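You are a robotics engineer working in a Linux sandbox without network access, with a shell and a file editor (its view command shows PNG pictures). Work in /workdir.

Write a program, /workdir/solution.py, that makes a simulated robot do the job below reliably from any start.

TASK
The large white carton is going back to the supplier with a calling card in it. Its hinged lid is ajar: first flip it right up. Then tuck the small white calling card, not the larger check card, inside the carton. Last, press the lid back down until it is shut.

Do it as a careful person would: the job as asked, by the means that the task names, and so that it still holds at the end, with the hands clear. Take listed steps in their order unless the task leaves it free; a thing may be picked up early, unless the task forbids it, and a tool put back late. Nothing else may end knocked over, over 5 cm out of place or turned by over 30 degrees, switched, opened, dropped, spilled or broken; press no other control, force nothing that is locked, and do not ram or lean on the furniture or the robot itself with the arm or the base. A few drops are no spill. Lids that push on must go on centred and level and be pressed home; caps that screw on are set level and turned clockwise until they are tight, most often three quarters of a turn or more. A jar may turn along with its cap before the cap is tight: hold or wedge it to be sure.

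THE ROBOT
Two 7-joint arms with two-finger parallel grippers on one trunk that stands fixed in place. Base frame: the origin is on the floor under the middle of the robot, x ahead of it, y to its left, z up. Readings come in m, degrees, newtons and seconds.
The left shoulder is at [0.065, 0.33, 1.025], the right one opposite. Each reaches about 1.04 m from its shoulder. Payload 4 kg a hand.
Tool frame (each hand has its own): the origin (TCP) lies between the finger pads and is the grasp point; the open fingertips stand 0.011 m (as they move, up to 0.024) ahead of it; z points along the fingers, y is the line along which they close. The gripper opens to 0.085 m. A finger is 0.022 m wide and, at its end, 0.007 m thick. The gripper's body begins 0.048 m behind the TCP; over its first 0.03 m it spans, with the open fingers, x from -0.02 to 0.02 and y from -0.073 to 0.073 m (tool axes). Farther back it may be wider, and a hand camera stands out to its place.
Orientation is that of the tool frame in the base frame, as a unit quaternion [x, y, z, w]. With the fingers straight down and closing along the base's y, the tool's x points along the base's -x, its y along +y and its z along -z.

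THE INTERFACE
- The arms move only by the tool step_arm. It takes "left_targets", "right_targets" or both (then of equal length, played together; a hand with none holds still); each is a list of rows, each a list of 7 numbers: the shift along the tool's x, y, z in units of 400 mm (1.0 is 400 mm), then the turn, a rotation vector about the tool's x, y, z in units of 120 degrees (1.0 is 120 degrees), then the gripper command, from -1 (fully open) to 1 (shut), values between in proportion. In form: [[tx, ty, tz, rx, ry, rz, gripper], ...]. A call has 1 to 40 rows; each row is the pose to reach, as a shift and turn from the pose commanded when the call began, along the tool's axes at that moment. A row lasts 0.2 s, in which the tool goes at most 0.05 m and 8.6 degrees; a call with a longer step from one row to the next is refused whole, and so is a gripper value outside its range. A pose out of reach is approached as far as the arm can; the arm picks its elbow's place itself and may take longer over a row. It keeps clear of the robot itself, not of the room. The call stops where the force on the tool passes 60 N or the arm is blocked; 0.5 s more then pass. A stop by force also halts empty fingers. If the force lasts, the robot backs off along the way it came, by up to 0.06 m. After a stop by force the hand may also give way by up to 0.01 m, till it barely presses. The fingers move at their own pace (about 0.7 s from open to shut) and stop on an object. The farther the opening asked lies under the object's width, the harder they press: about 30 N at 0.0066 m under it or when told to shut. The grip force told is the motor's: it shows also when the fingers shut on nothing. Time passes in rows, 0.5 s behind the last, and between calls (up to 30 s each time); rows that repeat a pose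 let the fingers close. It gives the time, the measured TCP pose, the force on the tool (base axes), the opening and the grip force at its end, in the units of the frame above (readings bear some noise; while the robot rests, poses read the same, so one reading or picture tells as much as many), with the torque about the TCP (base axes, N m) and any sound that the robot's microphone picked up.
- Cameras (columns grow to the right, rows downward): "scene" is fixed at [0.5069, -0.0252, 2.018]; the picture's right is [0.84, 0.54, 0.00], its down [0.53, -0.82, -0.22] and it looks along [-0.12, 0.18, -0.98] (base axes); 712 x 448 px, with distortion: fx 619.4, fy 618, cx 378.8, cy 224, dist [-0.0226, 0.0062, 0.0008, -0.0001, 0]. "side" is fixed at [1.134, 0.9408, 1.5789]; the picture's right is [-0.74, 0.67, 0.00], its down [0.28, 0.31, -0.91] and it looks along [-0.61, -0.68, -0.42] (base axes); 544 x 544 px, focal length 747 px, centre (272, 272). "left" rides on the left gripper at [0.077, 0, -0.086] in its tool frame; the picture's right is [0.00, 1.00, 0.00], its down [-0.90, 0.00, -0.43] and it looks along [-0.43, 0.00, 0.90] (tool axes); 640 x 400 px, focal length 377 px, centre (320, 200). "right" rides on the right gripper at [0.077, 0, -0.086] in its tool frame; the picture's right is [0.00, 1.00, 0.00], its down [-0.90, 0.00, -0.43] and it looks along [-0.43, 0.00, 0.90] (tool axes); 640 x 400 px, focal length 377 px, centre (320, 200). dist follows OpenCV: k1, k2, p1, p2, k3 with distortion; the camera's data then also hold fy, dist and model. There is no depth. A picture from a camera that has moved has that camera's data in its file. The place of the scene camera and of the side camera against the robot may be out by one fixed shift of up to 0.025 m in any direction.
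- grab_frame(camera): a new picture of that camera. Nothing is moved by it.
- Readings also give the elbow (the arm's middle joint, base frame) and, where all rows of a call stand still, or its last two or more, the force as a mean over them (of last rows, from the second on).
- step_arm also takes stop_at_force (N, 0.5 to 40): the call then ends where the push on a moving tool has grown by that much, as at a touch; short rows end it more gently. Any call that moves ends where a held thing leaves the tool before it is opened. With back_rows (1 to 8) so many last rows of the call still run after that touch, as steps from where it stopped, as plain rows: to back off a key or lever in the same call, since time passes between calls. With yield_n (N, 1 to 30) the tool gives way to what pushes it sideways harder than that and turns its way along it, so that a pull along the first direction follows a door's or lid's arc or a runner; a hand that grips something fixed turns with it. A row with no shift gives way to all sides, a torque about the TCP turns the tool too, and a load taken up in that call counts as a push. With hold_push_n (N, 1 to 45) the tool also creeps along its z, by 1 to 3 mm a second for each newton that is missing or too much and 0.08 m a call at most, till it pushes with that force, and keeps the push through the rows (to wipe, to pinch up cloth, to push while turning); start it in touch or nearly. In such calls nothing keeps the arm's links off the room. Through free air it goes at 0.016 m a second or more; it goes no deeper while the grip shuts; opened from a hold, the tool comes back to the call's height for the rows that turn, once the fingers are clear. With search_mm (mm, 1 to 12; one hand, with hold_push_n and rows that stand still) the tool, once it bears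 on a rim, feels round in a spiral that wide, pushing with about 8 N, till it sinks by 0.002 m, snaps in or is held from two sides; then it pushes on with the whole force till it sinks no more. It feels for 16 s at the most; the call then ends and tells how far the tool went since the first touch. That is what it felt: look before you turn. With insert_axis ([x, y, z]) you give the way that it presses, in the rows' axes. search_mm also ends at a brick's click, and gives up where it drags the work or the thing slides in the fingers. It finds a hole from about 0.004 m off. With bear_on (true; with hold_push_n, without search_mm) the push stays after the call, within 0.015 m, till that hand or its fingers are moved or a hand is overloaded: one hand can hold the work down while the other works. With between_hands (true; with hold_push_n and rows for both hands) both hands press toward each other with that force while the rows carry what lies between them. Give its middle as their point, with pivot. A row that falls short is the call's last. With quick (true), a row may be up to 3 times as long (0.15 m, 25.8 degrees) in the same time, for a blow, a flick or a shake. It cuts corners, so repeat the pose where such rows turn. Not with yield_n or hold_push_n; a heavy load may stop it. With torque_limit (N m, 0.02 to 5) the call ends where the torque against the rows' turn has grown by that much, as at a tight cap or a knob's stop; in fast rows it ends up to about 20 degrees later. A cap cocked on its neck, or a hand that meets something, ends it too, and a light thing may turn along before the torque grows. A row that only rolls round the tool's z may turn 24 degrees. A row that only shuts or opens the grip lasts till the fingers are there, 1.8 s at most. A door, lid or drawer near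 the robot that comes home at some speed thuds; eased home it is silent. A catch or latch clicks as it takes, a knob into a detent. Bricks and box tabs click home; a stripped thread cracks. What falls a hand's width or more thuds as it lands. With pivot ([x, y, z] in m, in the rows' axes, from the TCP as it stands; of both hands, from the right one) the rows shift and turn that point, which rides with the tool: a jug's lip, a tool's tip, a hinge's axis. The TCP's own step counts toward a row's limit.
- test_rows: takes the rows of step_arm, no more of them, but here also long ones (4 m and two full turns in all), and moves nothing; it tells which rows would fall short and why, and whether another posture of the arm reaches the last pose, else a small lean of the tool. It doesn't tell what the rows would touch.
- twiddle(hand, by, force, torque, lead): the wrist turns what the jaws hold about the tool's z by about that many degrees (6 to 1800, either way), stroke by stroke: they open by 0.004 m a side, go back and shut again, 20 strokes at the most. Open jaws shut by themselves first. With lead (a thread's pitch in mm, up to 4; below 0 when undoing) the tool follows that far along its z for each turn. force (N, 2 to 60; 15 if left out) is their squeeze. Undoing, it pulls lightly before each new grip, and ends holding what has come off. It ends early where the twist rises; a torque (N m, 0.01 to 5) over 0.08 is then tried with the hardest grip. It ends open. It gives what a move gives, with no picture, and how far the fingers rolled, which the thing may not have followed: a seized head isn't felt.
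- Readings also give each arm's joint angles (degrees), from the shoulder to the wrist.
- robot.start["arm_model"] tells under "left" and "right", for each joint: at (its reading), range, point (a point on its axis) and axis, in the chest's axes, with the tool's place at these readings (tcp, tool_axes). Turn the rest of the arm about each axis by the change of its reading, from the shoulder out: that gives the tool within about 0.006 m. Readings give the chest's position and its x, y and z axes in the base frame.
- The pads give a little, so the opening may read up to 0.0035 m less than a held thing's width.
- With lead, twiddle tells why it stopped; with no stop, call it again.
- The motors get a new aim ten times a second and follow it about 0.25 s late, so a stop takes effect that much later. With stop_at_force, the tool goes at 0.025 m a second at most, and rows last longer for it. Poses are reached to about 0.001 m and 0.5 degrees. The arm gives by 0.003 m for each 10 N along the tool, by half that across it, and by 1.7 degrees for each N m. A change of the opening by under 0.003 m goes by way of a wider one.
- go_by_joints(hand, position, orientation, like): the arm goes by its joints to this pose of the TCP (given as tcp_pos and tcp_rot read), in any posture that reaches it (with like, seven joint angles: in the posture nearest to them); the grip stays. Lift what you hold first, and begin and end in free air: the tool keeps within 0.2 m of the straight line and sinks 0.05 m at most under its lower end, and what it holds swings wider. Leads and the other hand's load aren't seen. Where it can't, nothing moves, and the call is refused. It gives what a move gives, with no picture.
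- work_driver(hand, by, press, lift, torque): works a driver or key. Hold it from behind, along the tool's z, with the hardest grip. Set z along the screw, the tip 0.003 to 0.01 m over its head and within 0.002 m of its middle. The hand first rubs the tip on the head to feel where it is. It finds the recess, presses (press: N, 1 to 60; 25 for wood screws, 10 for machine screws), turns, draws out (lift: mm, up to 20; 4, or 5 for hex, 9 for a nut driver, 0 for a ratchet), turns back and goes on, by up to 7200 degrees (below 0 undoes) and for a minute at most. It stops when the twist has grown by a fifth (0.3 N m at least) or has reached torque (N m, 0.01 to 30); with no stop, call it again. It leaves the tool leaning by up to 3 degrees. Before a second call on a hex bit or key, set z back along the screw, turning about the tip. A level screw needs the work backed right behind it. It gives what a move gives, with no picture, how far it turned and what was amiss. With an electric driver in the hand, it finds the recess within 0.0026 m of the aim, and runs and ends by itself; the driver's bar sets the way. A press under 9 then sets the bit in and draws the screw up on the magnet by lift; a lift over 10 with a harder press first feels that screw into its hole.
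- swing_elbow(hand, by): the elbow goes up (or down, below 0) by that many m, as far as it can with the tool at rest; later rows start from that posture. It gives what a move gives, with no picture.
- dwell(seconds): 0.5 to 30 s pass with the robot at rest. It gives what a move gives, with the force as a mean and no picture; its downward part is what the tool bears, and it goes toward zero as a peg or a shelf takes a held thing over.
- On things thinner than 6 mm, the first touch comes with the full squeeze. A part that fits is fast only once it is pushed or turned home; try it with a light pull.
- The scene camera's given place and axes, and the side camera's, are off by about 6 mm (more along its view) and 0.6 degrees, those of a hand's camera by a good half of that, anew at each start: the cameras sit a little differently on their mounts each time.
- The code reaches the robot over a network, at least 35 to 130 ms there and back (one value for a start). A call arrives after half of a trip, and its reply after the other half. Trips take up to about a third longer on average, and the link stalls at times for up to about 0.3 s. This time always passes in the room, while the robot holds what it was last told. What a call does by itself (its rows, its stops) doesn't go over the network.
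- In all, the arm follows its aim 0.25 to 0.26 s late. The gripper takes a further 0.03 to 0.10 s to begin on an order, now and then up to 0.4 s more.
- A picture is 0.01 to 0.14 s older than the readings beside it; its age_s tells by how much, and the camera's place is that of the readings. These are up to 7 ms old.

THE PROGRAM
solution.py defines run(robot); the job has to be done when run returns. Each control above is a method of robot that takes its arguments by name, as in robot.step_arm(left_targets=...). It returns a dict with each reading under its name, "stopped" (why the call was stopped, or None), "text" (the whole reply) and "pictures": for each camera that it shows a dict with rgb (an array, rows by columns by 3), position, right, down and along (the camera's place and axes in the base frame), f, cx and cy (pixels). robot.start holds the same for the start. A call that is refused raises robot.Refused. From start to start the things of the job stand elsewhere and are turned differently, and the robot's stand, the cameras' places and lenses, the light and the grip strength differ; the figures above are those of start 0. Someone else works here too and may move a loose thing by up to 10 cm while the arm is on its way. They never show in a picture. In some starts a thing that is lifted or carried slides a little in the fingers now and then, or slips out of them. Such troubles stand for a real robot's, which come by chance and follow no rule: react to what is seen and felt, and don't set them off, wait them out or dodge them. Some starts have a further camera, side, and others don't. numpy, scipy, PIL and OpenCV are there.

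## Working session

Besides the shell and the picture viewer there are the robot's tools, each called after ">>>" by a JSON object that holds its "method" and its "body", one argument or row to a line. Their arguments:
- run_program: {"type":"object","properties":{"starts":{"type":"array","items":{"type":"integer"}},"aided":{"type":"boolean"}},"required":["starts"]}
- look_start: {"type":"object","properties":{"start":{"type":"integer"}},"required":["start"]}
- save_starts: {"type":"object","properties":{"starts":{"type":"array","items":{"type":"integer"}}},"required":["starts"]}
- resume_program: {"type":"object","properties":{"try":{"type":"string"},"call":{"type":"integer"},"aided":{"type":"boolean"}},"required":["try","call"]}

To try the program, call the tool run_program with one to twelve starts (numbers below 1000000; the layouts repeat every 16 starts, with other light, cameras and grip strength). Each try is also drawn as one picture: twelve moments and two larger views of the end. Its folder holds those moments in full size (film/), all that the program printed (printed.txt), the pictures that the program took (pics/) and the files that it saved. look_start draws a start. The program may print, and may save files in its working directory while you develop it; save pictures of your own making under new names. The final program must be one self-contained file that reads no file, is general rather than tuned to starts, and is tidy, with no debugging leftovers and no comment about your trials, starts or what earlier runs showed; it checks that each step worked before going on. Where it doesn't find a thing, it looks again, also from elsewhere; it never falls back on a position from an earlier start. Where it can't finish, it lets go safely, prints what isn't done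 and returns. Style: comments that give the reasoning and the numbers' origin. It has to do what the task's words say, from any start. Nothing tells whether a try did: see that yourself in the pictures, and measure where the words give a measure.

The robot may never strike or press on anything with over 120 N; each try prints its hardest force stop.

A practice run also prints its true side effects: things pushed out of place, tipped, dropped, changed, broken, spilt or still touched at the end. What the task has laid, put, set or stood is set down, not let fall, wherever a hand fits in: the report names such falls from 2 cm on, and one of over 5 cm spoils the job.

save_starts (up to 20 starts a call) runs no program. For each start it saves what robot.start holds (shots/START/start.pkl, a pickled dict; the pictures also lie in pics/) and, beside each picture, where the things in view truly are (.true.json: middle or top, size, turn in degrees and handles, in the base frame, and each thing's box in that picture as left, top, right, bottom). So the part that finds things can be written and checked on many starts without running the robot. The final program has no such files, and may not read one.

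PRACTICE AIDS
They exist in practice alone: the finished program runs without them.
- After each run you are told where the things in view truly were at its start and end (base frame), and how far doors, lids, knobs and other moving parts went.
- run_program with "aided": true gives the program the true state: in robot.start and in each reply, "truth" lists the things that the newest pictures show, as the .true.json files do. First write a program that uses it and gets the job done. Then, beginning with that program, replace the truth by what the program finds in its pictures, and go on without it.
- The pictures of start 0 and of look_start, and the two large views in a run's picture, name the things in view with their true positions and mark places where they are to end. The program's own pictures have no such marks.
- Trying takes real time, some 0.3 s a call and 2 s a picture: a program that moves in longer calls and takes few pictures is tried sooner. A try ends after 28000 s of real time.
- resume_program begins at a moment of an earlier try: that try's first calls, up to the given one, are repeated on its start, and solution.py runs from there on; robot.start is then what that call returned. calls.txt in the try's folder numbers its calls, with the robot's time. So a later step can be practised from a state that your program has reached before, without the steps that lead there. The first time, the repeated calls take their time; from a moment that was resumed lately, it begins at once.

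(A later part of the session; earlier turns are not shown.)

View /workdir/v/m.png

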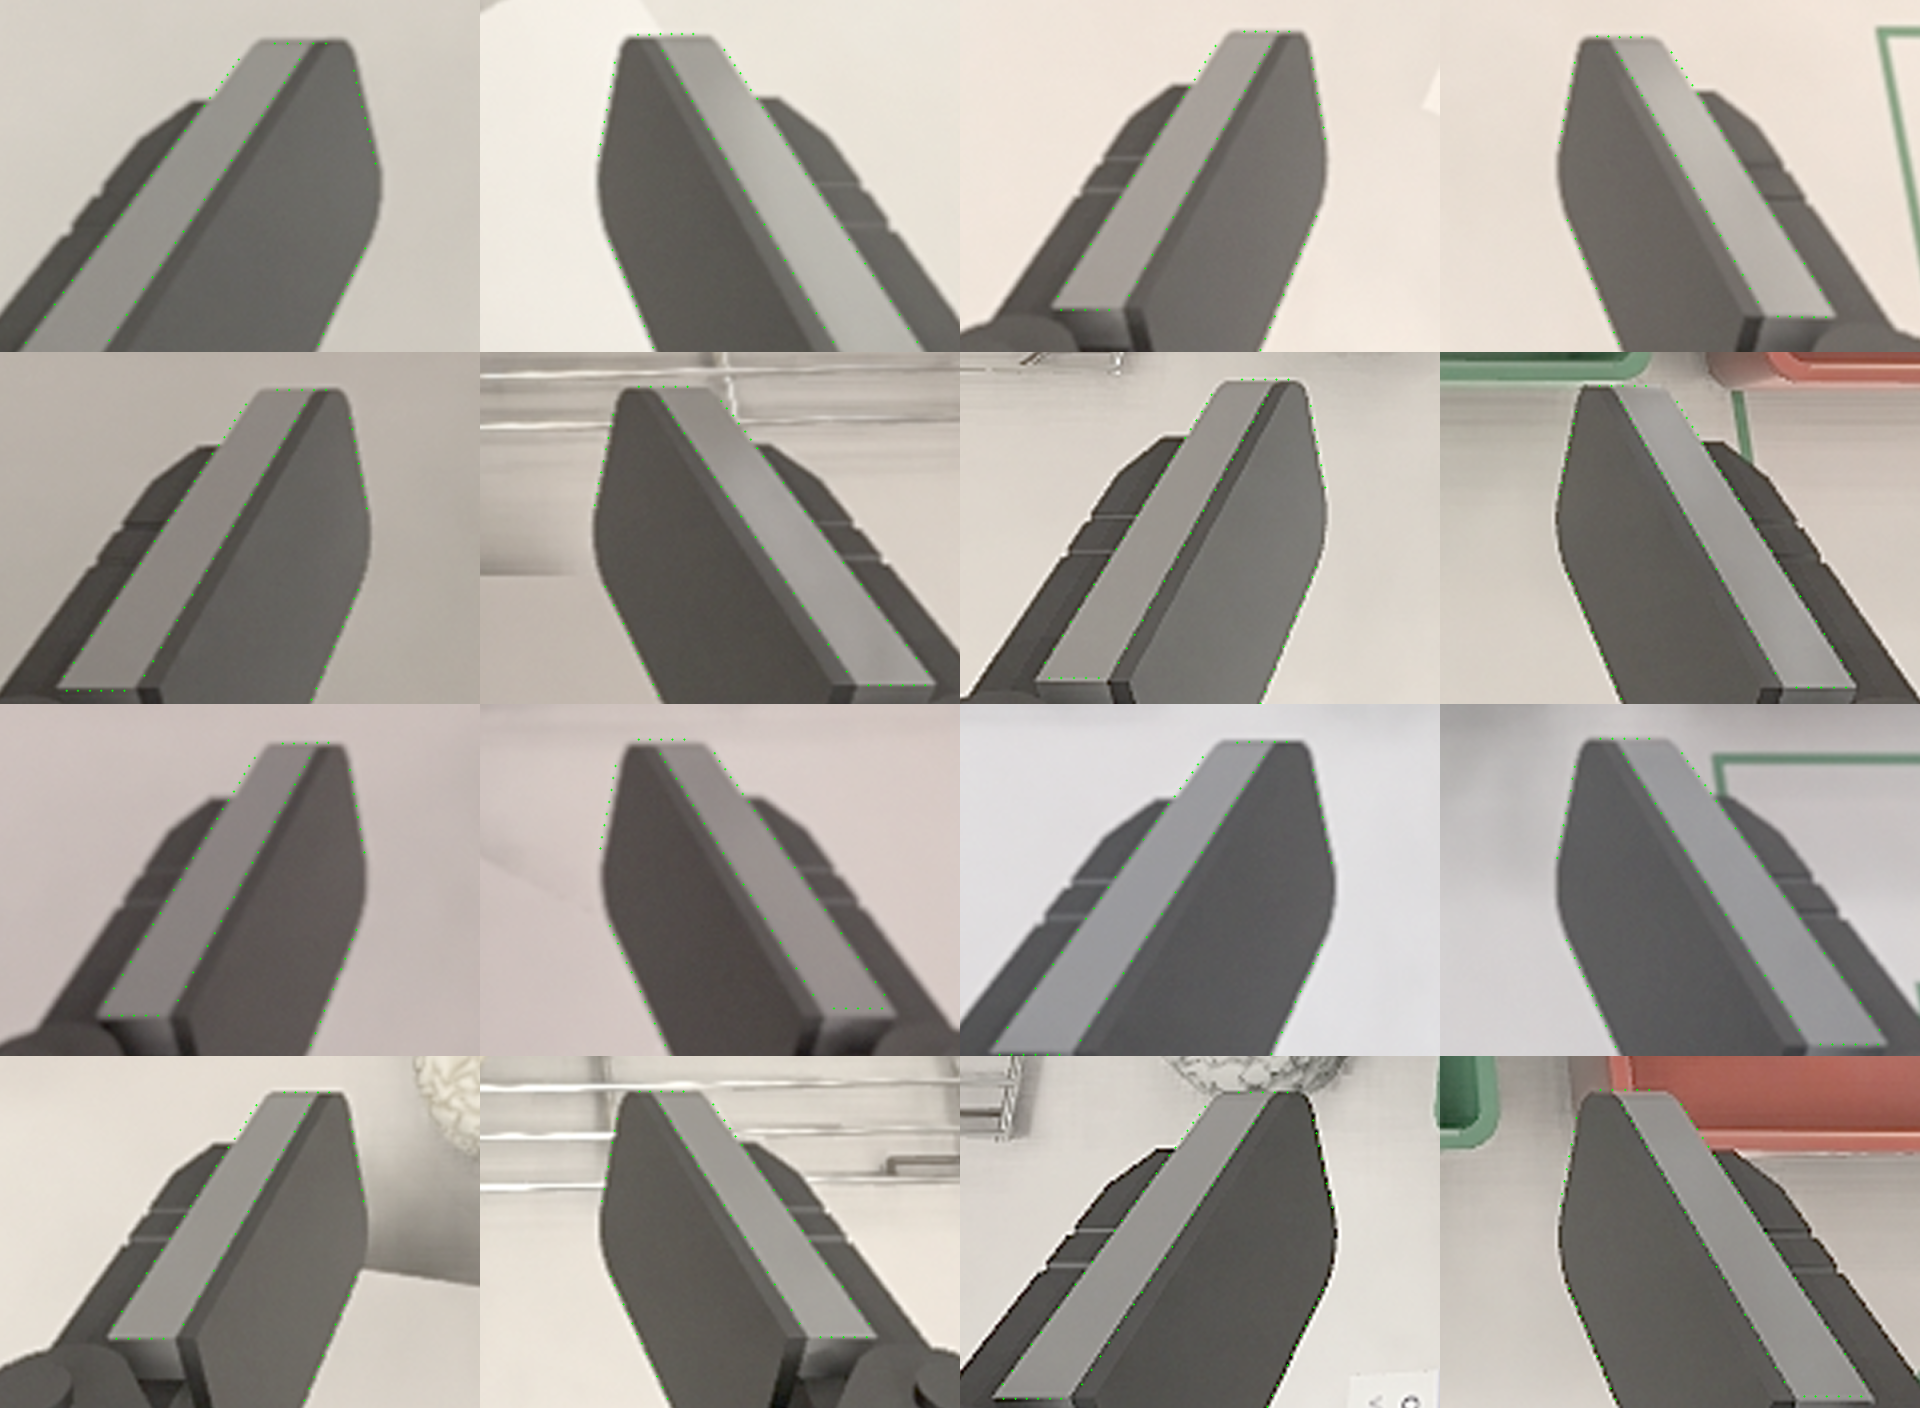

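```bash
cd /workdir; ls; cat mk.sh; wc -l dev/*.py; cat dev/a_head.py dev/b_kin.py
```

```text
ba.py
cal.py
dev
mk.sh
mont.py
mounts.pkl
mp.py
off.py
pics
runs
shots
solution.py
start0
t.py
tab.py
tr.py
v
vp.py
zoom.py
cd /workdir/dev; cat a_head.py b_kin.py c_body.py d_things.py e_vision.py f_job.py z_aided.py > ../solution.py
  104 dev/a_head.py
  169 dev/b_kin.py
   91 dev/c_body.py
  153 dev/d_things.py
   18 dev/e1.py
   22 dev/e2.py
   51 dev/e3.py
   22 dev/e4.py
  133 dev/e_vision.py
  384 dev/f_job.py
  117 dev/lib0.py
   66 dev/z_aided.py
   17 dev/z_survey.py
 1347 total
"""Put the calling card into the white carton: lid up, card in, lid shut.

* The lid is turned by the shut fingertips, put under its edge from one short end of the
  carton and led round the hinge. The hinge holds the lid at any angle by friction.
* The card lies flat and is too thin for the fingertips to catch, so it is slid until it
  overhangs the table's front edge and is pinched there by a level hand.
* The card is stood on the carton's floor between two of the suction cups and let go.
* The lid is led back round the hinge and pressed home.

Loose things may be moved at any time, so each touch is aimed from a picture taken just
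before it, and each step is checked by a picture taken after it.
"""
import functools
import itertools
import math

import cv2
import numpy as np
from scipy.optimize import least_squares
from scipy.spatial.distance import cdist
from scipy.spatial.transform import Rotation

HANDS = ("left", "right")
UP = np.array([0.0, 0.0, 1.0])

# The workplace and the things, as measured (m).
TABLE_Z = 0.930
CLEAR_STRIP = 0.22       # the table is bare this far in from its front edge
CLUTTER_HEIGHT = 0.08    # trays, rack and dummy cheeses behind the strip
TALL_FROM = 0.42         # lamp and instruments stand farther in than this
CARTON_L, CARTON_W, CARTON_H = 0.160, 0.100, 0.111
CARTON_FLOOR, BOARD = 0.004, 0.0015
FLAP_L, FLAP_H, FLAP_INSET = 0.136, 0.012, 0.004   # the tuck flap under the lid's front edge
HINGE_Y, HINGE_Z = 0.049, 0.112   # in the carton's axes; the hinge runs along its x
LID_DEPTH = 0.099
CUP_PITCH = 0.045        # three suction cups stand in a row along the carton's x
CARD_L, CARD_W = 0.060, 0.040
STRIPE = (0.0085, 0.0165)   # the card's blue stripe, from its long middle line

# The hand, from the robot's description (m, tool axes).
TIP = 0.024              # shut fingertips ahead of the TCP
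OPEN, OPEN_TIP = 0.085, 0.011
PAD_L, PAD_W, PAD_T = 0.0375, 0.022, 0.007
CAMERA_AT = np.array([0.077, 0.0, -0.086])
CAMERA_AXES = np.array([[0.0, 1.0, 0.0], [-0.902, 0.0, -0.431], [-0.431, 0.0, 0.902]]).T
# Balls (x, y, z, radius) that cover the shut fingers with their links, and a card held by its end.
SHUT_HAND = np.array([[0, 0, 0.012, 0.013]] + [
    [0, side * y, z, 0.019] for side in (1, -1) for y, z in ((0.017, -0.015), (0.033, -0.04), (0.047, -0.065))])
HELD_CARD = np.array([[x, 0, z, 0.008] for x in (-0.016, 0, 0.016) for z in (0.02, 0.04, 0.06)])


class Hitch(Exception):
    """An attempt did not work; the step may be tried again."""


class GiveUp(Exception):
    """A step cannot be done."""


# --------------------------------------------------------------------------- geometry

def unit(v):
    v = np.asarray(v, float)
    return v / np.linalg.norm(v)


def heading(angle):
    return np.array([math.cos(angle), math.sin(angle), 0.0])


def wrap(angle):
    return (angle + math.pi) % (2 * math.pi) - math.pi


def turn(rotvec):
    return Rotation.from_rotvec(rotvec).as_matrix()


def tool_axes(z, x):
    """Orientation with the fingers along z and the camera's side toward x."""
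    z = unit(z)
    x = unit(x - z * (np.asarray(x) @ z))
    return np.column_stack([x, np.cross(z, x), z])


def view_pose(eye, target, top):
    """Tool pose that puts the camera at eye, aimed at target, the picture's top toward top."""
    along = unit(target - eye)
    right = unit(np.cross(along, top))
    axes = np.column_stack([right, np.cross(along, right), along]) @ CAMERA_AXES.T
    axes = Rotation.from_matrix(axes).as_matrix()
    return eye - axes @ CAMERA_AT, axes


def subdivide(poses, step, degrees):
    """The poses after the first, with more put between so that no step is longer than given."""
    out = []
    for (p0, r0), (p1, r1) in zip(poses, poses[1:]):
        w = Rotation.from_matrix(r0.T @ r1).as_rotvec()
        n = max(1, math.ceil(np.linalg.norm(p1 - p0) / step),
                math.ceil(math.degrees(np.linalg.norm(w)) / degrees))
        out += [(p0 + (p1 - p0) * i / n, r0 @ turn(w * i / n)) for i in range(1, n + 1)]
    return out


# --------------------------------------------------------------------------- reach

def spin(axis, angle):
    """Rotation matrices about the base's y (axis 1) or z (axis 2) for an array of angles."""
    i, j = (2, 0) if axis == 1 else (0, 1)
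    m = np.zeros(np.shape(angle) + (3, 3))
    m[..., axis, axis] = 1
    m[..., i, i] = m[..., j, j] = np.cos(angle)
    m[..., j, i] = np.sin(angle)
    m[..., i, j] = -np.sin(angle)
    return m


class Arm:
    """Tells in which posture, and how comfortably, an arm can follow a path of poses.

    The arm is a ball joint, a hinge and a ball joint (its offsets, 0.012 m at most, are
    left out), so every pose has closed-form postures for each swivel of the elbow.
    Comfort is the least of the joints' distances from their limits in degrees and the
    links' clearances in units of 2 mm.
    """

    SWIVELS = np.radians(np.arange(-180, 180, 7.5))
    # Balls that cover the hand behind the fingers: x, y, z in tool axes, and the radius.
    HAND = np.array([[0, 0, -0.11, 0.042], [0.08, 0, -0.105, 0.03], [-0.04, 0, -0.115, 0.025],
                     [0, 0, -0.17, 0.046], [0.06, 0, -0.19, 0.04], [0, 0, -0.24, 0.046]])
    FINGERS = np.array([[0, y, z, r] for y in (-0.04, 0.04) for z, r in ((0, 0.025), (-0.06, 0.035))])
    # The mast between the shoulders and the camera head on it.
    MAST = np.array([[-0.07, 0, z, 0.03] for z in np.arange(0.76, 1.45, 0.04)]
                    + [[-0.06, y, 1.47, 0.06] for y in (-0.05, 0.05)])
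    LINK_RADIUS = 0.052

    def __init__(self, start, hand):
        model = start["arm_model"][hand]
        chest, chest_axes = np.array(start["chest position"]), np.array(start["chest axes"]).T
        points = np.array(model["point"]) @ chest_axes.T + chest
        axes = np.array(model["axis"]) @ chest_axes.T
        tcp = chest_axes @ model["tcp"] + chest
        self.limits = np.array(model["range"])
        self.shoulder = np.array([*points[0, :2], points[1, 2]])
        self.lengths = [np.linalg.norm(b - a) for a, b in
                        ((self.shoulder, points[3]), (points[3], points[5]), (points[5], tcp))]
        # With all readings at zero the arm points straight up, its axes along z and y in turn.
        # Turning the joints back one by one gives the links as they lie then.
        back, self.signs, self.links = np.eye(3), np.zeros(7), np.zeros((7, 3))
        for i, reading in enumerate(np.radians(model["at"])):
            self.signs[i] = np.sign((back @ axes[i])[2 - i % 2])
            back = back @ turn(-reading * unit(axes[i]))
            self.links[i] = back @ ((points[i + 1] if i < 6 else tcp) - points[i])
        self.foot = points[0]
        self.tool_at_zero = back @ chest_axes @ np.array(model["tool_axes"]).T
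        self.column = np.array([[*self.foot[:2], z, 0.05] for z in np.arange(0.78, 1.05, 0.06)])

    def forward(self, joints, balls=HAND):
        """TCP, tool axes and the covering balls (upper arm first) for readings in degrees."""
        angles = np.radians(joints) * self.signs
        axes, points = np.eye(3), [self.foot]
        for i in range(7):
            axes = axes @ spin(2 - i % 2, angles[..., i])
            points.append(points[-1] + axes @ self.links[i])
        shoulder, elbow, wrist, tcp = points[1::2]
        axes = axes @ self.tool_at_zero
        centres = [shoulder + (elbow - shoulder) * k for k in (0.3, 0.55, 0.8, 1.0)]
        centres += [elbow + (wrist - elbow) * k for k in (0.33, 0.67, 1.0)]
        centres = np.stack(centres + [tcp + axes @ ball[:3] for ball in balls], -2)
        radii = np.r_[[self.LINK_RADIUS] * 7, balls[:, 3]]
        radii = np.broadcast_to(radii[:, None], centres.shape[:-1] + (1,))
        return tcp, axes, np.concatenate([centres, radii], -1)

    def postures(self, poses):
        """Readings [pose, swivel, branch, joint] that reach the poses, and whether they do."""
        upper, fore, hand = self.lengths
        axes = np.array([r for _, r in poses])
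        span = np.array([p for p, _ in poses]) - hand * axes[:, :, 2] - self.shoulder
        far = np.linalg.norm(span, axis=1, keepdims=True)
        line = span / far
        foot = (upper ** 2 - fore ** 2 + far ** 2) / (2 * far)
        height = np.sqrt(np.maximum(upper ** 2 - foot ** 2, 0))
        across = np.cross(line, UP)
        across /= np.linalg.norm(across, axis=1, keepdims=True) + 1e-9
        ring = (np.cos(self.SWIVELS)[:, None] * np.cross(across, line)[:, None]
                + np.sin(self.SWIVELS)[:, None] * across[:, None])
        elbow = (foot * line)[:, None] + height[:, None] * ring

        def aim(v, sign):
            return (np.arctan2(sign * v[..., 1], sign * v[..., 0]),
                    sign * np.arctan2(np.hypot(v[..., 0], v[..., 1]), v[..., 2]))

        branches = []
        for shoulder_side in (1, -1):
            a1, a2 = aim(elbow, shoulder_side)
            frame = spin(2, a1) @ spin(1, a2)
            a3, a4 = aim(np.einsum("...ji,...j->...i", frame, span[:, None] - elbow), 1)
            frame = frame @ spin(2, a3) @ spin(1, a4)
            rest = np.swapaxes(frame, -1, -2) @ (axes @ self.tool_at_zero.T)[:, None]
            for wrist_side in (1, -1):
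                a5, a6 = aim(rest[..., 2], wrist_side)
                a7 = np.arctan2(wrist_side * rest[..., 2, 1], -wrist_side * rest[..., 2, 0])
                branches.append(np.stack([a1, a2, a3, a4, a5, a6, a7], -1))
        return np.degrees(np.stack(branches, 2)) * self.signs, height[:, 0] > 0.06

    def margin(self, joints):
        margin = np.minimum(joints - self.limits[:, 0], self.limits[:, 1] - joints)
        # A nearly straight elbow loses reach fast; a bent one is no worse for being near its stop.
        margin[..., 3] = np.minimum(joints[..., 3] - 12, 1.5 * (self.limits[3, 1] - joints[..., 3]))
        return margin.min(-1)

    def clearance(self, joints, room, hand=HAND):
        balls = self.forward(joints, hand)[2]

        def gap(mine, others):
            d = cdist(mine[..., :3].reshape(-1, 3), others[:, :3]) - others[:, 3]
            return (d.min(1).reshape(mine.shape[:-1]) - mine[..., 3]).min(-1)

        clear = np.minimum(gap(balls, np.vstack([self.MAST, room.balls])),
                           gap(balls[..., 6:, :], self.column))
        inward, over = balls[..., 0] - room.edge, balls[..., 2] - TABLE_Z
        for front, height in ((0, 0), (CLEAR_STRIP, CLUTTER_HEIGHT), (TALL_FROM, 0.3)):
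            d = np.hypot(np.maximum(front - inward, 0), np.maximum(over - height, 0))
            clear = np.minimum(clear, (d - balls[..., 3]).min(-1))
        # Beside the table, the elbow stays above its level and the rest above the drawers' handles.
        return np.minimum(clear, np.minimum(over[..., 3] - 0.08, over.min(-1) + 0.06))

    def follow(self, poses, room):
        """Postures at the first pose, and the least comfort along the path from each."""
        poses = poses[:1] + subdivide(poses, 0.05, 15)
        joints, reached = self.postures(poses)
        comfort = np.where(reached[:, None, None], self.margin(joints), -99)
        within = comfort > 0
        if within.any():
            comfort[within] = np.minimum(comfort[within],
                                         self.clearance(joints[within], room) / 0.002)
        best = comfort[-1]
        for i in range(len(poses) - 2, -1, -1):
            onward = np.full(best.shape, -99.0)
            for drift in (-1, 0, 1):
                jump = np.abs(np.roll(joints[i + 1], drift, 0) - joints[i]).max(-1)
                # The robot swivels the elbow only when it has to, so staying put is preferred.
                onward = np.maximum(onward, np.where(
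                    jump < 35, np.roll(best, drift, 0) - 1.5 * abs(drift), -99))
            best = np.minimum(comfort[i], onward)
        return joints[0].reshape(-1, 7), best.ravel()

    def route(self, first, last, room):
        """Postures that lead through free air from first to last, or None."""
        hand = np.vstack([self.HAND, self.FINGERS])
        wanted = min(0.04, self.clearance(np.array([first, last]), room, hand).min() - 0.004)

        def free(*stops):
            line = np.vstack([np.linspace(a, b, 2 + int(np.abs(b - a).max() / 5))
                              for a, b in zip(stops, stops[1:])])
            return self.clearance(line, room, hand).min() >= wanted

        if free(first, last):
            return [last]
        spread = np.random.default_rng(0).normal(size=(600, 7)) * np.linspace(8, 60, 600)[:, None]
        for via in (first + last) / 2 + spread:
            if self.margin(via) > 8 and free(first, via, last):
                return [via, last]
        return None


class Room:
    """What an arm has to keep off: the table from its edge on, and some balls."""

    def __init__(self, edge, balls):
        self.edge, self.balls = edge, np.vstack(balls)
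```

```bash
cd /workdir; cat dev/c_body.py dev/d_things.py
```

```text
# --------------------------------------------------------------------------- motion

class Body:
    """The robot's controls, with poses (position, tool axes) given in the base frame."""

    def __init__(self, robot):
        self.robot, self.reading = robot, robot.start
        self.arms = {hand: Arm(robot.start, hand) for hand in HANDS}
        self.opening = dict.fromkeys(HANDS, OPEN)

    def call(self, control, **arguments):
        try:
            reply = getattr(self.robot, control)(**arguments)
        except self.robot.Refused as refusal:
            raise Hitch(f"{control} was refused: {refusal}") from None
        if "left_tcp_pos" in reply:
            self.reading = reply
        return reply

    def pose(self, hand):
        return (np.array(self.reading[hand + "_tcp_pos"]),
                Rotation.from_quat(self.reading[hand + "_tcp_rot"]).as_matrix())

    def joints(self, hand):
        return np.array(self.reading[hand + "_joint angles"])

    def rows(self, hand, poses):
        here, axes = self.pose(hand)
        grip = 1 - 2 * self.opening[hand] / OPEN
        return {hand + "_targets": [
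            [*(axes.T @ (p - here) / 0.4).tolist(),
             *(Rotation.from_matrix(axes.T @ r).as_rotvec(degrees=True) / 120).tolist(), grip]
            for p, r in poses]}

    def reaches(self, hand, poses):
        """The robot's own word on whether it can follow these poses from where it is."""
        poses = poses[::-math.ceil(len(poses) / 40)][::-1]
        return "fall short" not in self.call("test_rows", **self.rows(hand, poses))["text"]

    def move(self, hand, poses, step=0.03, degrees=7, **options):
        """Go through the poses in straight lines. True if a touch that was asked for ended it."""
        poses = subdivide([self.pose(hand)] + list(poses), step, degrees)
        size = math.ceil(len(poses) / math.ceil(len(poses) / 40))
        for i in range(0, len(poses), size):
            reply = self.call("step_arm", **self.rows(hand, poses[i:i + size]), **options)
            if "stop_at_force" in options and "as much as was asked" in (reply["stopped"] or ""):
                return True
            if reply["stopped"]:
                raise Hitch(reply["stopped"])
            if "out of reach" in reply["text"]:
                raise Hitch(f"the {hand} hand fell short of its pose")
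        return False

    def shift(self, hand, by, **options):
        here, axes = self.pose(hand)
        return self.move(hand, [(here + by, axes)], **options)

    def feel(self, hand, by, force):
        """Creep along by (10 mm a second) until something is touched."""
        return self.shift(hand, by, step=0.002, stop_at_force=force)

    def stand(self, hand, rows, **options):
        return self.call("step_arm", **self.rows(hand, [self.pose(hand)] * rows), **options)

    def grip(self, hand, opening):
        if opening != self.opening[hand]:
            self.opening[hand] = opening
            self.stand(hand, 3)

    def travel(self, hand, pose, joints, room):
        """Go by the joints to a pose in the given posture, round whatever is in the room."""
        arm, here = self.arms[hand], self.joints(hand)
        stops = arm.route(here, joints, room)
        if stops is None:
            raise Hitch(f"no free way for the {hand} arm")
        # Short legs leave the robot no room to choose a way of its own.
        legs = []
        for a, b in zip([here] + stops, stops):
            legs += list(np.linspace(a, b, 2 + int(np.abs(b - a).max() / 70))[1:])
        for i, leg in enumerate(legs):
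            position, axes = pose if i == len(legs) - 1 else arm.forward(leg)[:2]
            reply = self.call("go_by_joints", hand=hand, position=position.tolist(),
                              orientation=Rotation.from_matrix(axes).as_quat().tolist(),
                              like=leg.tolist())
            if reply["stopped"]:
                raise Hitch(reply["stopped"])

    def picture(self, camera):
        return self.call("grab_frame", camera=camera)["pictures"][camera]


# --------------------------------------------------------------------------- the things

def outline(corners):
    """The sides of a closed polygon, as pairs of points."""
    return list(zip(corners, np.roll(corners, -1, 0)))


def box_corners(x, y, z):
    return np.array([[-x, -y, z], [x, -y, z], [x, y, z], [-x, y, z]])


class Shape:
    """A thing known by its straight edges, placed by a few numbers that pictures can fit."""

    values = None

    def moved(self, values):
        return type(self)(*values)

    def edges(self):
        """Array [edge, end, xyz] in the base frame."""
        raise NotImplementedError

    def hidden(self, eye, points):
        return np.zeros(len(points), bool)


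class Carton(Shape):
    """The carton on the table: its x runs along the hinge, its y from the front to the hinge."""

    def __init__(self, x, y, yaw, lid):
        self.values = np.array([x, y, yaw, lid])
        self.foot, self.yaw, self.lid = np.array([x, y, TABLE_Z]), yaw, lid
        self.ex, self.ey = heading(yaw), heading(yaw + math.pi / 2)
        self.axes = np.array([self.ex, self.ey, UP])
        # The lid's own axes, from the hinge: along it, toward the lid's back, and out of its top.
        self.hinge = self.at(0, HINGE_Y, HINGE_Z)
        self.lid_axes = self.axes @ turn(lid * self.ex)

    def at(self, x, y, z):
        return self.foot + x * self.ex + y * self.ey + z * UP

    def round_hinge(self, x, radius, angle):
        return self.at(x, HINGE_Y - radius * math.cos(angle), HINGE_Z + radius * math.sin(angle))

    def edges(self):
        x, y = CARTON_L / 2, CARTON_W / 2
        foot, rim = box_corners(x, y, 0), box_corners(x, y, CARTON_H)
        body = (outline(foot) + outline(rim) + list(zip(foot, rim))
                + outline(box_corners(x - BOARD, y - BOARD, CARTON_H)))
        lid = outline(box_corners(x, y, BOARD / 2)) + outline(box_corners(x, y, -BOARD / 2))
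        lid.append([[side * FLAP_L / 2, FLAP_INSET - y, -FLAP_H] for side in (1, -1)])
        return np.vstack([self.foot + np.array(body) @ self.axes,
                          self.hinge + (np.array(lid) - [0, HINGE_Y, 0]) @ self.lid_axes])

    def hidden(self, eye, points):
        """Which points lie behind a wall, the floor, the lid or the flap."""
        x, y, z = (CARTON_L - BOARD) / 2, (CARTON_W - BOARD) / 2, CARTON_H / 2
        body, lid = (self.foot, self.axes), (self.hinge - HINGE_Y * self.lid_axes[1], self.lid_axes)
        plates = [(body, [side * x, 0, z], [0, y, z]) for side in (1, -1)]
        plates += [(body, [0, side * y, z], [x, 0, z]) for side in (1, -1)]
        plates += [(lid, [0, 0, 0], [x, y, 0]),
                   (lid, [0, FLAP_INSET - y, -FLAP_H / 2], [FLAP_L / 2, 0, FLAP_H / 2 - 0.0005])]
        hidden = np.zeros(len(points), bool)
        for (origin, axes), middle, half in plates:
            a, b = axes @ (eye - origin) - middle, (points - origin) @ axes.T - middle
            thin = half.index(0)
            through = a[thin] * b[:, thin] < -1e-9
            share = a[thin] / np.where(through, a[thin] - b[:, thin], 1)
            hidden |= through & (np.abs(a + share[:, None] * (b - a)) <= np.add(half, 1e-6)).all(1)
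        return hidden

    def balls(self, lid=True):
        """Small balls over the walls and the lid, for the planner."""
        xs, ys = np.linspace(-1, 1, 7) * CARTON_L / 2, np.linspace(-1, 1, 5) * CARTON_W / 2
        ring = [(x, y) for x in xs for y in ys[[0, -1]]] + [(x, y) for x in xs[[0, -1]] for y in ys[1:-1]]
        points = [self.at(x, y, z) for x, y in ring for z in (0.03, 0.07, CARTON_H)]
        if lid:
            points += [self.round_hinge(x, r, self.lid) for x in xs for r in (0.035, 0.07, LID_DEPTH)]
        return np.column_stack([points, np.full(len(points), 0.004)])

    def gap(self, poses, balls):
        """The least room between the carton and balls that ride with the tool along a path."""
        poses = poses[:1] + subdivide(poses, 0.015, 10)
        centres = np.vstack([p + balls[:, :3] @ r.T for p, r in poses])
        own = self.balls()
        return (cdist(centres, own[:, :3]) - own[:, 3] - np.tile(balls[:, 3], len(poses))[:, None]).min()

    def distance(self, other):
        """How far the corners lie from those of another estimate, at most."""
        return (np.linalg.norm(self.foot - other.foot)
                + abs(wrap(self.yaw - other.yaw)) * math.hypot(CARTON_L, CARTON_W) / 2)


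class Card(Shape):
    """The card lying flat; yaw is the way of its long sides, with the stripe to the left."""

    def __init__(self, x, y, yaw, face_up=True):
        self.values, self.face_up = np.array([x, y, yaw]), face_up
        self.centre, self.yaw = np.array([x, y, TABLE_Z]), yaw
        self.axes = np.array([heading(yaw), heading(yaw + math.pi / 2), UP])

    def moved(self, values):
        return Card(*values, self.face_up)

    def edges(self):
        edges = outline(box_corners(CARD_L / 2, CARD_W / 2, 0))
        if self.face_up:
            edges += [[[-CARD_L / 2, y, 0], [CARD_L / 2, y, 0]] for y in STRIPE]
        return self.centre + np.array(edges) @ self.axes


class Edge(Shape):
    """The table's front edge, the line x = x0 + slope * y."""

    def __init__(self, x0, slope):
        self.values, self.x0, self.slope = np.array([x0, slope]), x0, slope
        self.yaw = -math.atan(slope)
        self.inward = heading(self.yaw)

    def at(self, y):
        return np.array([self.x0 + self.slope * y, y, TABLE_Z])

    def depth(self, point):
        return (point - self.at(0)) @ self.inward

    def edges(self):
        stops = [self.at(y) for y in np.linspace(-0.7, 0.7, 15)]
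        return np.array(list(zip(stops, stops[1:])))


class Mount(Shape):
    """How far a hand camera is shifted and turned (tool axes) from its given place.

    Its edges are the finger pads', in tool axes, where they seem to be from the given place.
    """

    def __init__(self, *values):
        self.values = np.array(values, float)

    def edges(self):
        inner, outer, back = OPEN / 2, OPEN / 2 + PAD_T, OPEN_TIP - PAD_L
        x = PAD_W / 2
        one = [[[x, inner, OPEN_TIP], [x, outer, OPEN_TIP]],
               [[x, outer, OPEN_TIP], [x, outer, back]],
               [[x, inner + 0.001, OPEN_TIP], [x, inner + 0.001, back]],
               [[x, inner, back], [x, outer, back]],
               [[x - 0.002, inner, OPEN_TIP], [0.002 - x, inner, OPEN_TIP]],
               [[-x, inner, OPEN_TIP - 0.002], [-x, inner, back + 0.002]]]
        pads = np.vstack([one, np.array(one) * [1, -1, 1]])
        return CAMERA_AT + (pads - CAMERA_AT - self.values[:3]) @ turn(self.values[3:])
```

```bash
cd /workdir; cat dev/e_vision.py dev/z_aided.py dev/z_survey.py
```

```text
# --------------------------------------------------------------------------- seeing

def sample(image, pixels):
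    pixels = np.asarray(pixels, np.float32)
    flat = cv2.remap(image, pixels.reshape(len(pixels), -1, 2), None, cv2.INTER_LINEAR,
                     borderMode=cv2.BORDER_REPLICATE)
    return flat.reshape(pixels.shape[:-1] + image.shape[2:])


class View:
    """A hand camera's picture, prepared for finding faint straight edges in it."""

    WAYS = 12

    def __init__(self, picture, pose, opening, mount):
        self.rgb, self.pose, self.opening = np.float32(picture["rgb"]), pose, opening
        self.focal = np.array([picture["f"], picture.get("fy", picture["f"])])
        self.centre = np.array([picture["cx"], picture["cy"]]) - 0.5
        if picture.get("dist") is not None:
            lens = np.column_stack([np.eye(3)[:, :2] * self.focal, [*self.centre, 1]])
            self.rgb = cv2.undistort(self.rgb, lens, np.array(picture["dist"], float))
        self.given = (np.array(picture["position"]),
                      np.column_stack([picture[k] for k in ("right", "down", "along")]))
        # In the logarithm, an edge is as strong in the shade as in the light.
        self.tone = cv2.GaussianBlur(np.log(self.rgb.mean(2) + 15), (0, 0), 0.7)
        lit = self.tone > np.median(self.tone)
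        self.grain = max(np.median(np.abs(np.gradient(self.tone, axis=0))[lit | ~lit.any()]), 0.002)
        self.place(mount)

    def place(self, mount):
        """Put the camera where it truly sits, and mark the pixels that the fingers leave free."""
        position, axes = self.pose
        self.eye = self.given[0] + axes @ mount.values[:3]
        self.axes = turn(axes @ mount.values[3:]) @ self.given[1]
        self.free = np.zeros(self.tone.shape, np.uint8)
        self.free[3:-3, 3:-3] = 1
        for side, ball in itertools.product((1, -1), SHUT_HAND):
            if side * ball[1] >= 0:
                spread = self.opening * np.array([0, side / 2, (OPEN_TIP - TIP) / OPEN])
                centre = position + axes @ (ball[:3] + spread)
                radius = 1.15 * ball[3] * self.focal[0] / ((centre - self.eye) @ self.axes[:, 2])
                cv2.circle(self.free, self.project(centre).astype(int).tolist(), int(radius), 0, -1)

    def project(self, points):
        local = (points - self.eye) @ self.axes
        return self.centre + self.focal * local[..., :2] / np.maximum(local[..., 2:], 0.001)

    def shows(self, pixels):
        return sample(self.free, pixels.reshape(-1, 1, 2)).reshape(pixels.shape[:-1]) > 0

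    def edginess(self):
        """[way, row, column]: how surely, from 0 to 1, a sharp edge runs there in that way."""
        u, v = np.meshgrid(*[np.arange(-8, 9.0)] * 2)
        steps = []
        for angle in np.arange(self.WAYS) * math.pi / self.WAYS:
            along, across = u * math.cos(angle) + v * math.sin(angle), v * math.cos(angle) - u * math.sin(angle)
            sharp, soft = (across * np.exp(-(across / s) ** 2 / 2 - (along / 3) ** 2 / 2) for s in (0.8, 2.5))
            # The difference is blind to an even slope, as of a soft shadow.
            kernel = sharp / (sharp * across).sum() - soft / (soft * across).sum()
            steps.append(np.abs(cv2.filter2D(self.tone, -1, kernel)))
        steps = np.array(steps)
        # Speckle and texture answer in every way; an edge only in its own.
        others = cv2.blur(steps.mean(0), (5, 5))
        return steps ** 2 / (steps ** 2 + (1.2 * self.grain) ** 2 + (1.2 * others) ** 2)

    def way(self, tangents):
        return np.round(np.arctan2(tangents[..., 1], tangents[..., 0]) * self.WAYS / math.pi).astype(int) % self.WAYS

    def trace(self, shape, spacing=6, into=lambda points: points):
        """Visible points on a shape's edges: which edge, how far along, pixel, direction."""
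        edges = into(shape.edges())
        lengths = np.linalg.norm(np.diff(self.project(edges), axis=1)[:, 0], axis=1)
        counts = np.minimum(lengths // spacing, 60).astype(int)
        index = np.repeat(np.arange(len(edges)), counts)
        share = np.concatenate([(np.arange(n) + 1) / (n + 1) for n in counts])[:, None]
        run = edges[index, 1] - edges[index, 0]
        points = edges[index, 0] + share * run
        pixels = self.project(points)
        tangents = self.project(points + 0.001 * run) - pixels
        tangents /= np.linalg.norm(tangents, axis=1, keepdims=True) + 1e-12
        seen = (self.shows(pixels) & ~shape.hidden(self.eye, points)) if len(index) else index > 0
        return index[seen], share[seen], pixels[seen], tangents[seen]

    def snap(self, pixels, tangents, reach):
        """The nearest clear edge across each traced point: its pixel, normal and weight."""
        normals = tangents[:, ::-1] * [-1, 1]
        offsets = np.arange(-reach - 2, reach + 2.1, 0.5)
        grid = (pixels[:, None, None] + offsets[:, None, None] * normals[:, None, None]
                + np.arange(-3, 4, 1.5)[:, None] * tangents[:, None, None])
        slopes = np.gradient(sample(self.tone, grid), 0.5, axis=1)
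        strength = np.abs(slopes.mean(2))
        clarity = strength / (strength + 2 * self.grain + slopes.std(2))
        mid = strength[:, 1:-1]
        peak = (mid > strength[:, :-2]) & (mid >= strength[:, 2:]) & (np.abs(offsets[1:-1]) <= reach)
        merit = peak * clarity[:, 1:-1] ** 2 * np.exp(-(offsets[1:-1] / reach) ** 2)
        rows, best = np.arange(len(pixels)), merit.argmax(1) + 1
        before, top, after = (strength[rows, best + k] for k in (-1, 0, 1))
        offset = offsets[best] + 0.25 * np.clip((after - before) / (2 * top - before - after + 1e-9), -1, 1)
        return pixels + offset[:, None] * normals, normals, clarity[rows, best] * (merit.max(1) > 0)

    def support(self, shape, **options):
        """For each visible point of a shape, how surely the picture has an edge there."""
        index, _, pixels, tangents = self.trace(shape, **options)
        near = pixels[:, None] + np.array([-1, 0, 1])[:, None] * (tangents[:, ::-1] * [-1, 1])[:, None]
        u, v = np.round(near).astype(int).transpose(2, 0, 1)
        return index, self.edginess[self.way(tangents)[:, None], v, u].max(1)


def fit(shape, views, leeway, reaches=(10, 6, 3, 2), into=lambda points: points):
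    """Move a shape until its edges lie on the pictures'; leeway is how far each value may be out."""
    first, leeway = shape.values, np.array(leeway)
    for reach in reaches:
        matches = []
        for view in views:
            index, share, pixels, tangents = view.trace(shape, into=into)
            if len(index):
                matches.append((view, index, share, *view.snap(pixels, tangents, reach)))

        def misfit(change):
            edges, parts = into(shape.moved(first + change * leeway).edges()), []
            for view, index, share, targets, normals, weights in matches:
                pixels = view.project(edges[index, 0] * (1 - share) + edges[index, 1] * share)
                miss = ((pixels - targets) * normals).sum(1) / (reach / 3)
                # Cauchy's loss, so that points caught by another edge pull but little.
                parts.append(weights ** 2 * np.sign(miss) * np.sqrt(np.log1p(miss ** 2)))
            return np.concatenate(parts + [0.5 * change])

        change = least_squares(misfit, (shape.values - first) / leeway, xtol=0.01, ftol=0.001).x
        shape = shape.moved(first + change * leeway)
    return shape


import json, time
np.set_printoptions(precision=4, suppress=True, linewidth=160)
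def LOG(*a): print(*a,file=open('log.txt','a'))
class Aided(Job):
    def __init__(s,robot):
        super().__init__(robot); s.truth={}; s.take(robot.start); s.n=0
        rank=s.rank
        def r(plans,lid=True):
            t=time.time(); out=rank(plans,lid); p=out[0] if out else None
            LOG(f'  rank {len(plans)}->{len(out)} {time.time()-t:.1f}s', p and (p.hand,round(p.comfort),p.joints.round(),{k:np.round(np.hstack(v),2) for k,v in p.__dict__.items() if k in('way','pinch','tuck')})); return out
        s.rank=r
        call=s.body.call
        def c(control,**kw):
            try: o=call(control,**kw)
            except Hitch as h:
                LOG('REFUSED',h,np.round(kw.get('like',0))); raise
            if control=='test_rows' and 'fall short' in o['text']: LOG('TEST',len(list(kw.values())[0]),o['text'][:500],s.body.joints(list(kw)[0].split('_')[0]))
            elif control=='go_by_joints':
                d=np.abs(s.body.joints(kw['hand'])-kw['like']).max()
                if d>8: LOG('POSTURE',np.round(kw['like']),s.body.joints(kw['hand']))
            return o
        s.body.call=c
        tr=s.body.travel
        def t(hand,pose,joints,room):
            try: tr(hand,pose,joints,room)
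            except Hitch as h:
                LOG('TRAVEL',h,s.body.joints(hand),joints.round()); raise
        s.body.travel=t
    def take(s,o):
        for k in o.get('truth',[]):
            if 'top' not in k: s.truth[k['name']]=k
        s.cups=[k['centre'] for k in o.get('truth',[]) if k['name']=='suction cup']
    def snap(s,hand,tag):
        o=s.body.call('grab_frame',camera=hand); s.take(o); pic=o['pictures'][hand]
        s.n+=1
        import pickle
        pickle.dump(dict(pic={k:v for k,v in pic.items() if k!='rgb'},png=cv2.imencode('.png',pic['rgb'])[1],hand=hand,tag=tag,truth=dict(s.truth),pose=s.body.pose(hand),opening=s.body.opening[hand]),open(f'v{s.n:03d}_{tag}.pkl','wb'))
        return pic
    def note(s,hand,tag):
        s.snap(hand,'n'+tag.split()[0]); r=s.body.reading; c=s.truth['calling card']
        LOG(tag,hand,r['time'],r[hand+'_tcp_pos'],r[hand+'_ft_force'],'w',r[hand+'_grip_width'],r[hand+'_gripper_force'],'card',c['centre'],c.get('tilt'),'lid',s.truth['large white carton lid']['now'])
    def see_carton(s,hand):
        s.snap(hand,'carton'); c=s.truth['large white carton']
        s.carton=Carton(*c['centre'][:2],math.radians(c['yaw']),math.radians(s.truth['large white carton lid']['now']))
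    def see_card(s,hand):
        s.snap(hand,'card'); c=s.truth['calling card']
        s.card=Card(*c['centre'][:2],math.radians(c['yaw'])); LOG('  card',c['centre'],c['yaw'],'depth',round(s.edge.depth(s.card.centre),4))
    def find_card(s):
        c=s.truth['calling card']; s.card=Card(*c['centre'][:2],math.radians(c['yaw']))
    def survey(s):
        s.edge=Edge(0.45,0); xs=[]
        for hand,y,ty in(('left',0.26,0.22),('right',-0.22,-0.18)):
            pose=view_pose(np.array([0.53,y,1.40]),np.array([0.53,ty,TABLE_Z]),np.array([1.,0,0]))
            p=s.rank([Plan(hand,[pose,pose],0)])[0]; s.travel(hand,pose,p.joints)
        for hand in HANDS:
            s.snap(hand,'open'); s.body.grip(hand,0.0); pic=s.snap(hand,'survey')
            X,Y=np.meshgrid(np.arange(0.35,0.56,0.001),np.arange(-0.3,0.3,0.01)+pic['position'][1],indexing='ij')
            d=np.stack([X,Y,0*X+TABLE_Z],-1)-pic['position']; z=d@pic['along']
            g=cv2.remap(pic['rgb'][...,1],np.float32(320+pic['f']*(d@pic['right'])/z),np.float32(200+pic['f']*(d@pic['down'])/z),1,borderMode=cv2.BORDER_REPLICATE).astype(float)
            xs.append(0.354+0.001*np.median(g[8:]-g[:-8],1).argmax())
        s.edge=Edge(round(xs[1]*20)/20,0); LOG('edge',xs,s.edge.x0)
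        s.see_carton('left')
def run(robot):
    try: Aided(robot).do()
    except GiveUp as e: print('GIVEUP',e)

def run(robot):
    s=Aided(robot); s.edge=Edge(0.40,0); e=None
    def go(hand,eye,target):
        pose=view_pose(np.array(eye),np.r_[target,TABLE_Z],np.array([1.,0,0]))
        p=s.rank([Plan(hand,[pose,pose],0)])[0]; s.travel(hand,pose,p.joints)
    for hand,k in (('left',1),('right',-1)):
        s.rest(other(hand))
        go(hand,[0.55,0.36*k,1.42],[0.57,0.20*k]); s.body.grip(hand,0.0); pic=s.snap(hand,'survey')
        if e is None:
            X,Y=np.meshgrid(np.arange(0.35,0.56,0.001),np.arange(-0.3,0.3,0.01)+0.2*k,indexing='ij')
            d=np.stack([X,Y,0*X+TABLE_Z],-1)-pic['position']; z=d@pic['along']
            g=cv2.remap(pic['rgb'][...,1],np.float32(320+pic['f']*(d@pic['right'])/z),np.float32(200+pic['f']*(d@pic['down'])/z),1,borderMode=cv2.BORDER_REPLICATE).astype(float)
            e=0.354+0.001*np.median(g[8:]-g[:-8],1).argmax()
        go(hand,[e+0.06,0.04*k,1.38],[e+0.13,0.10*k]); s.snap(hand,'survey')
        go(hand,[e+0.13,0.26*k,1.34],[e+0.27,0.26*k]); s.snap(hand,'calshut'); s.body.grip(hand,OPEN); s.snap(hand,'calopen')
        print(e,s.body.reading[hand+'_grip_width'])
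```

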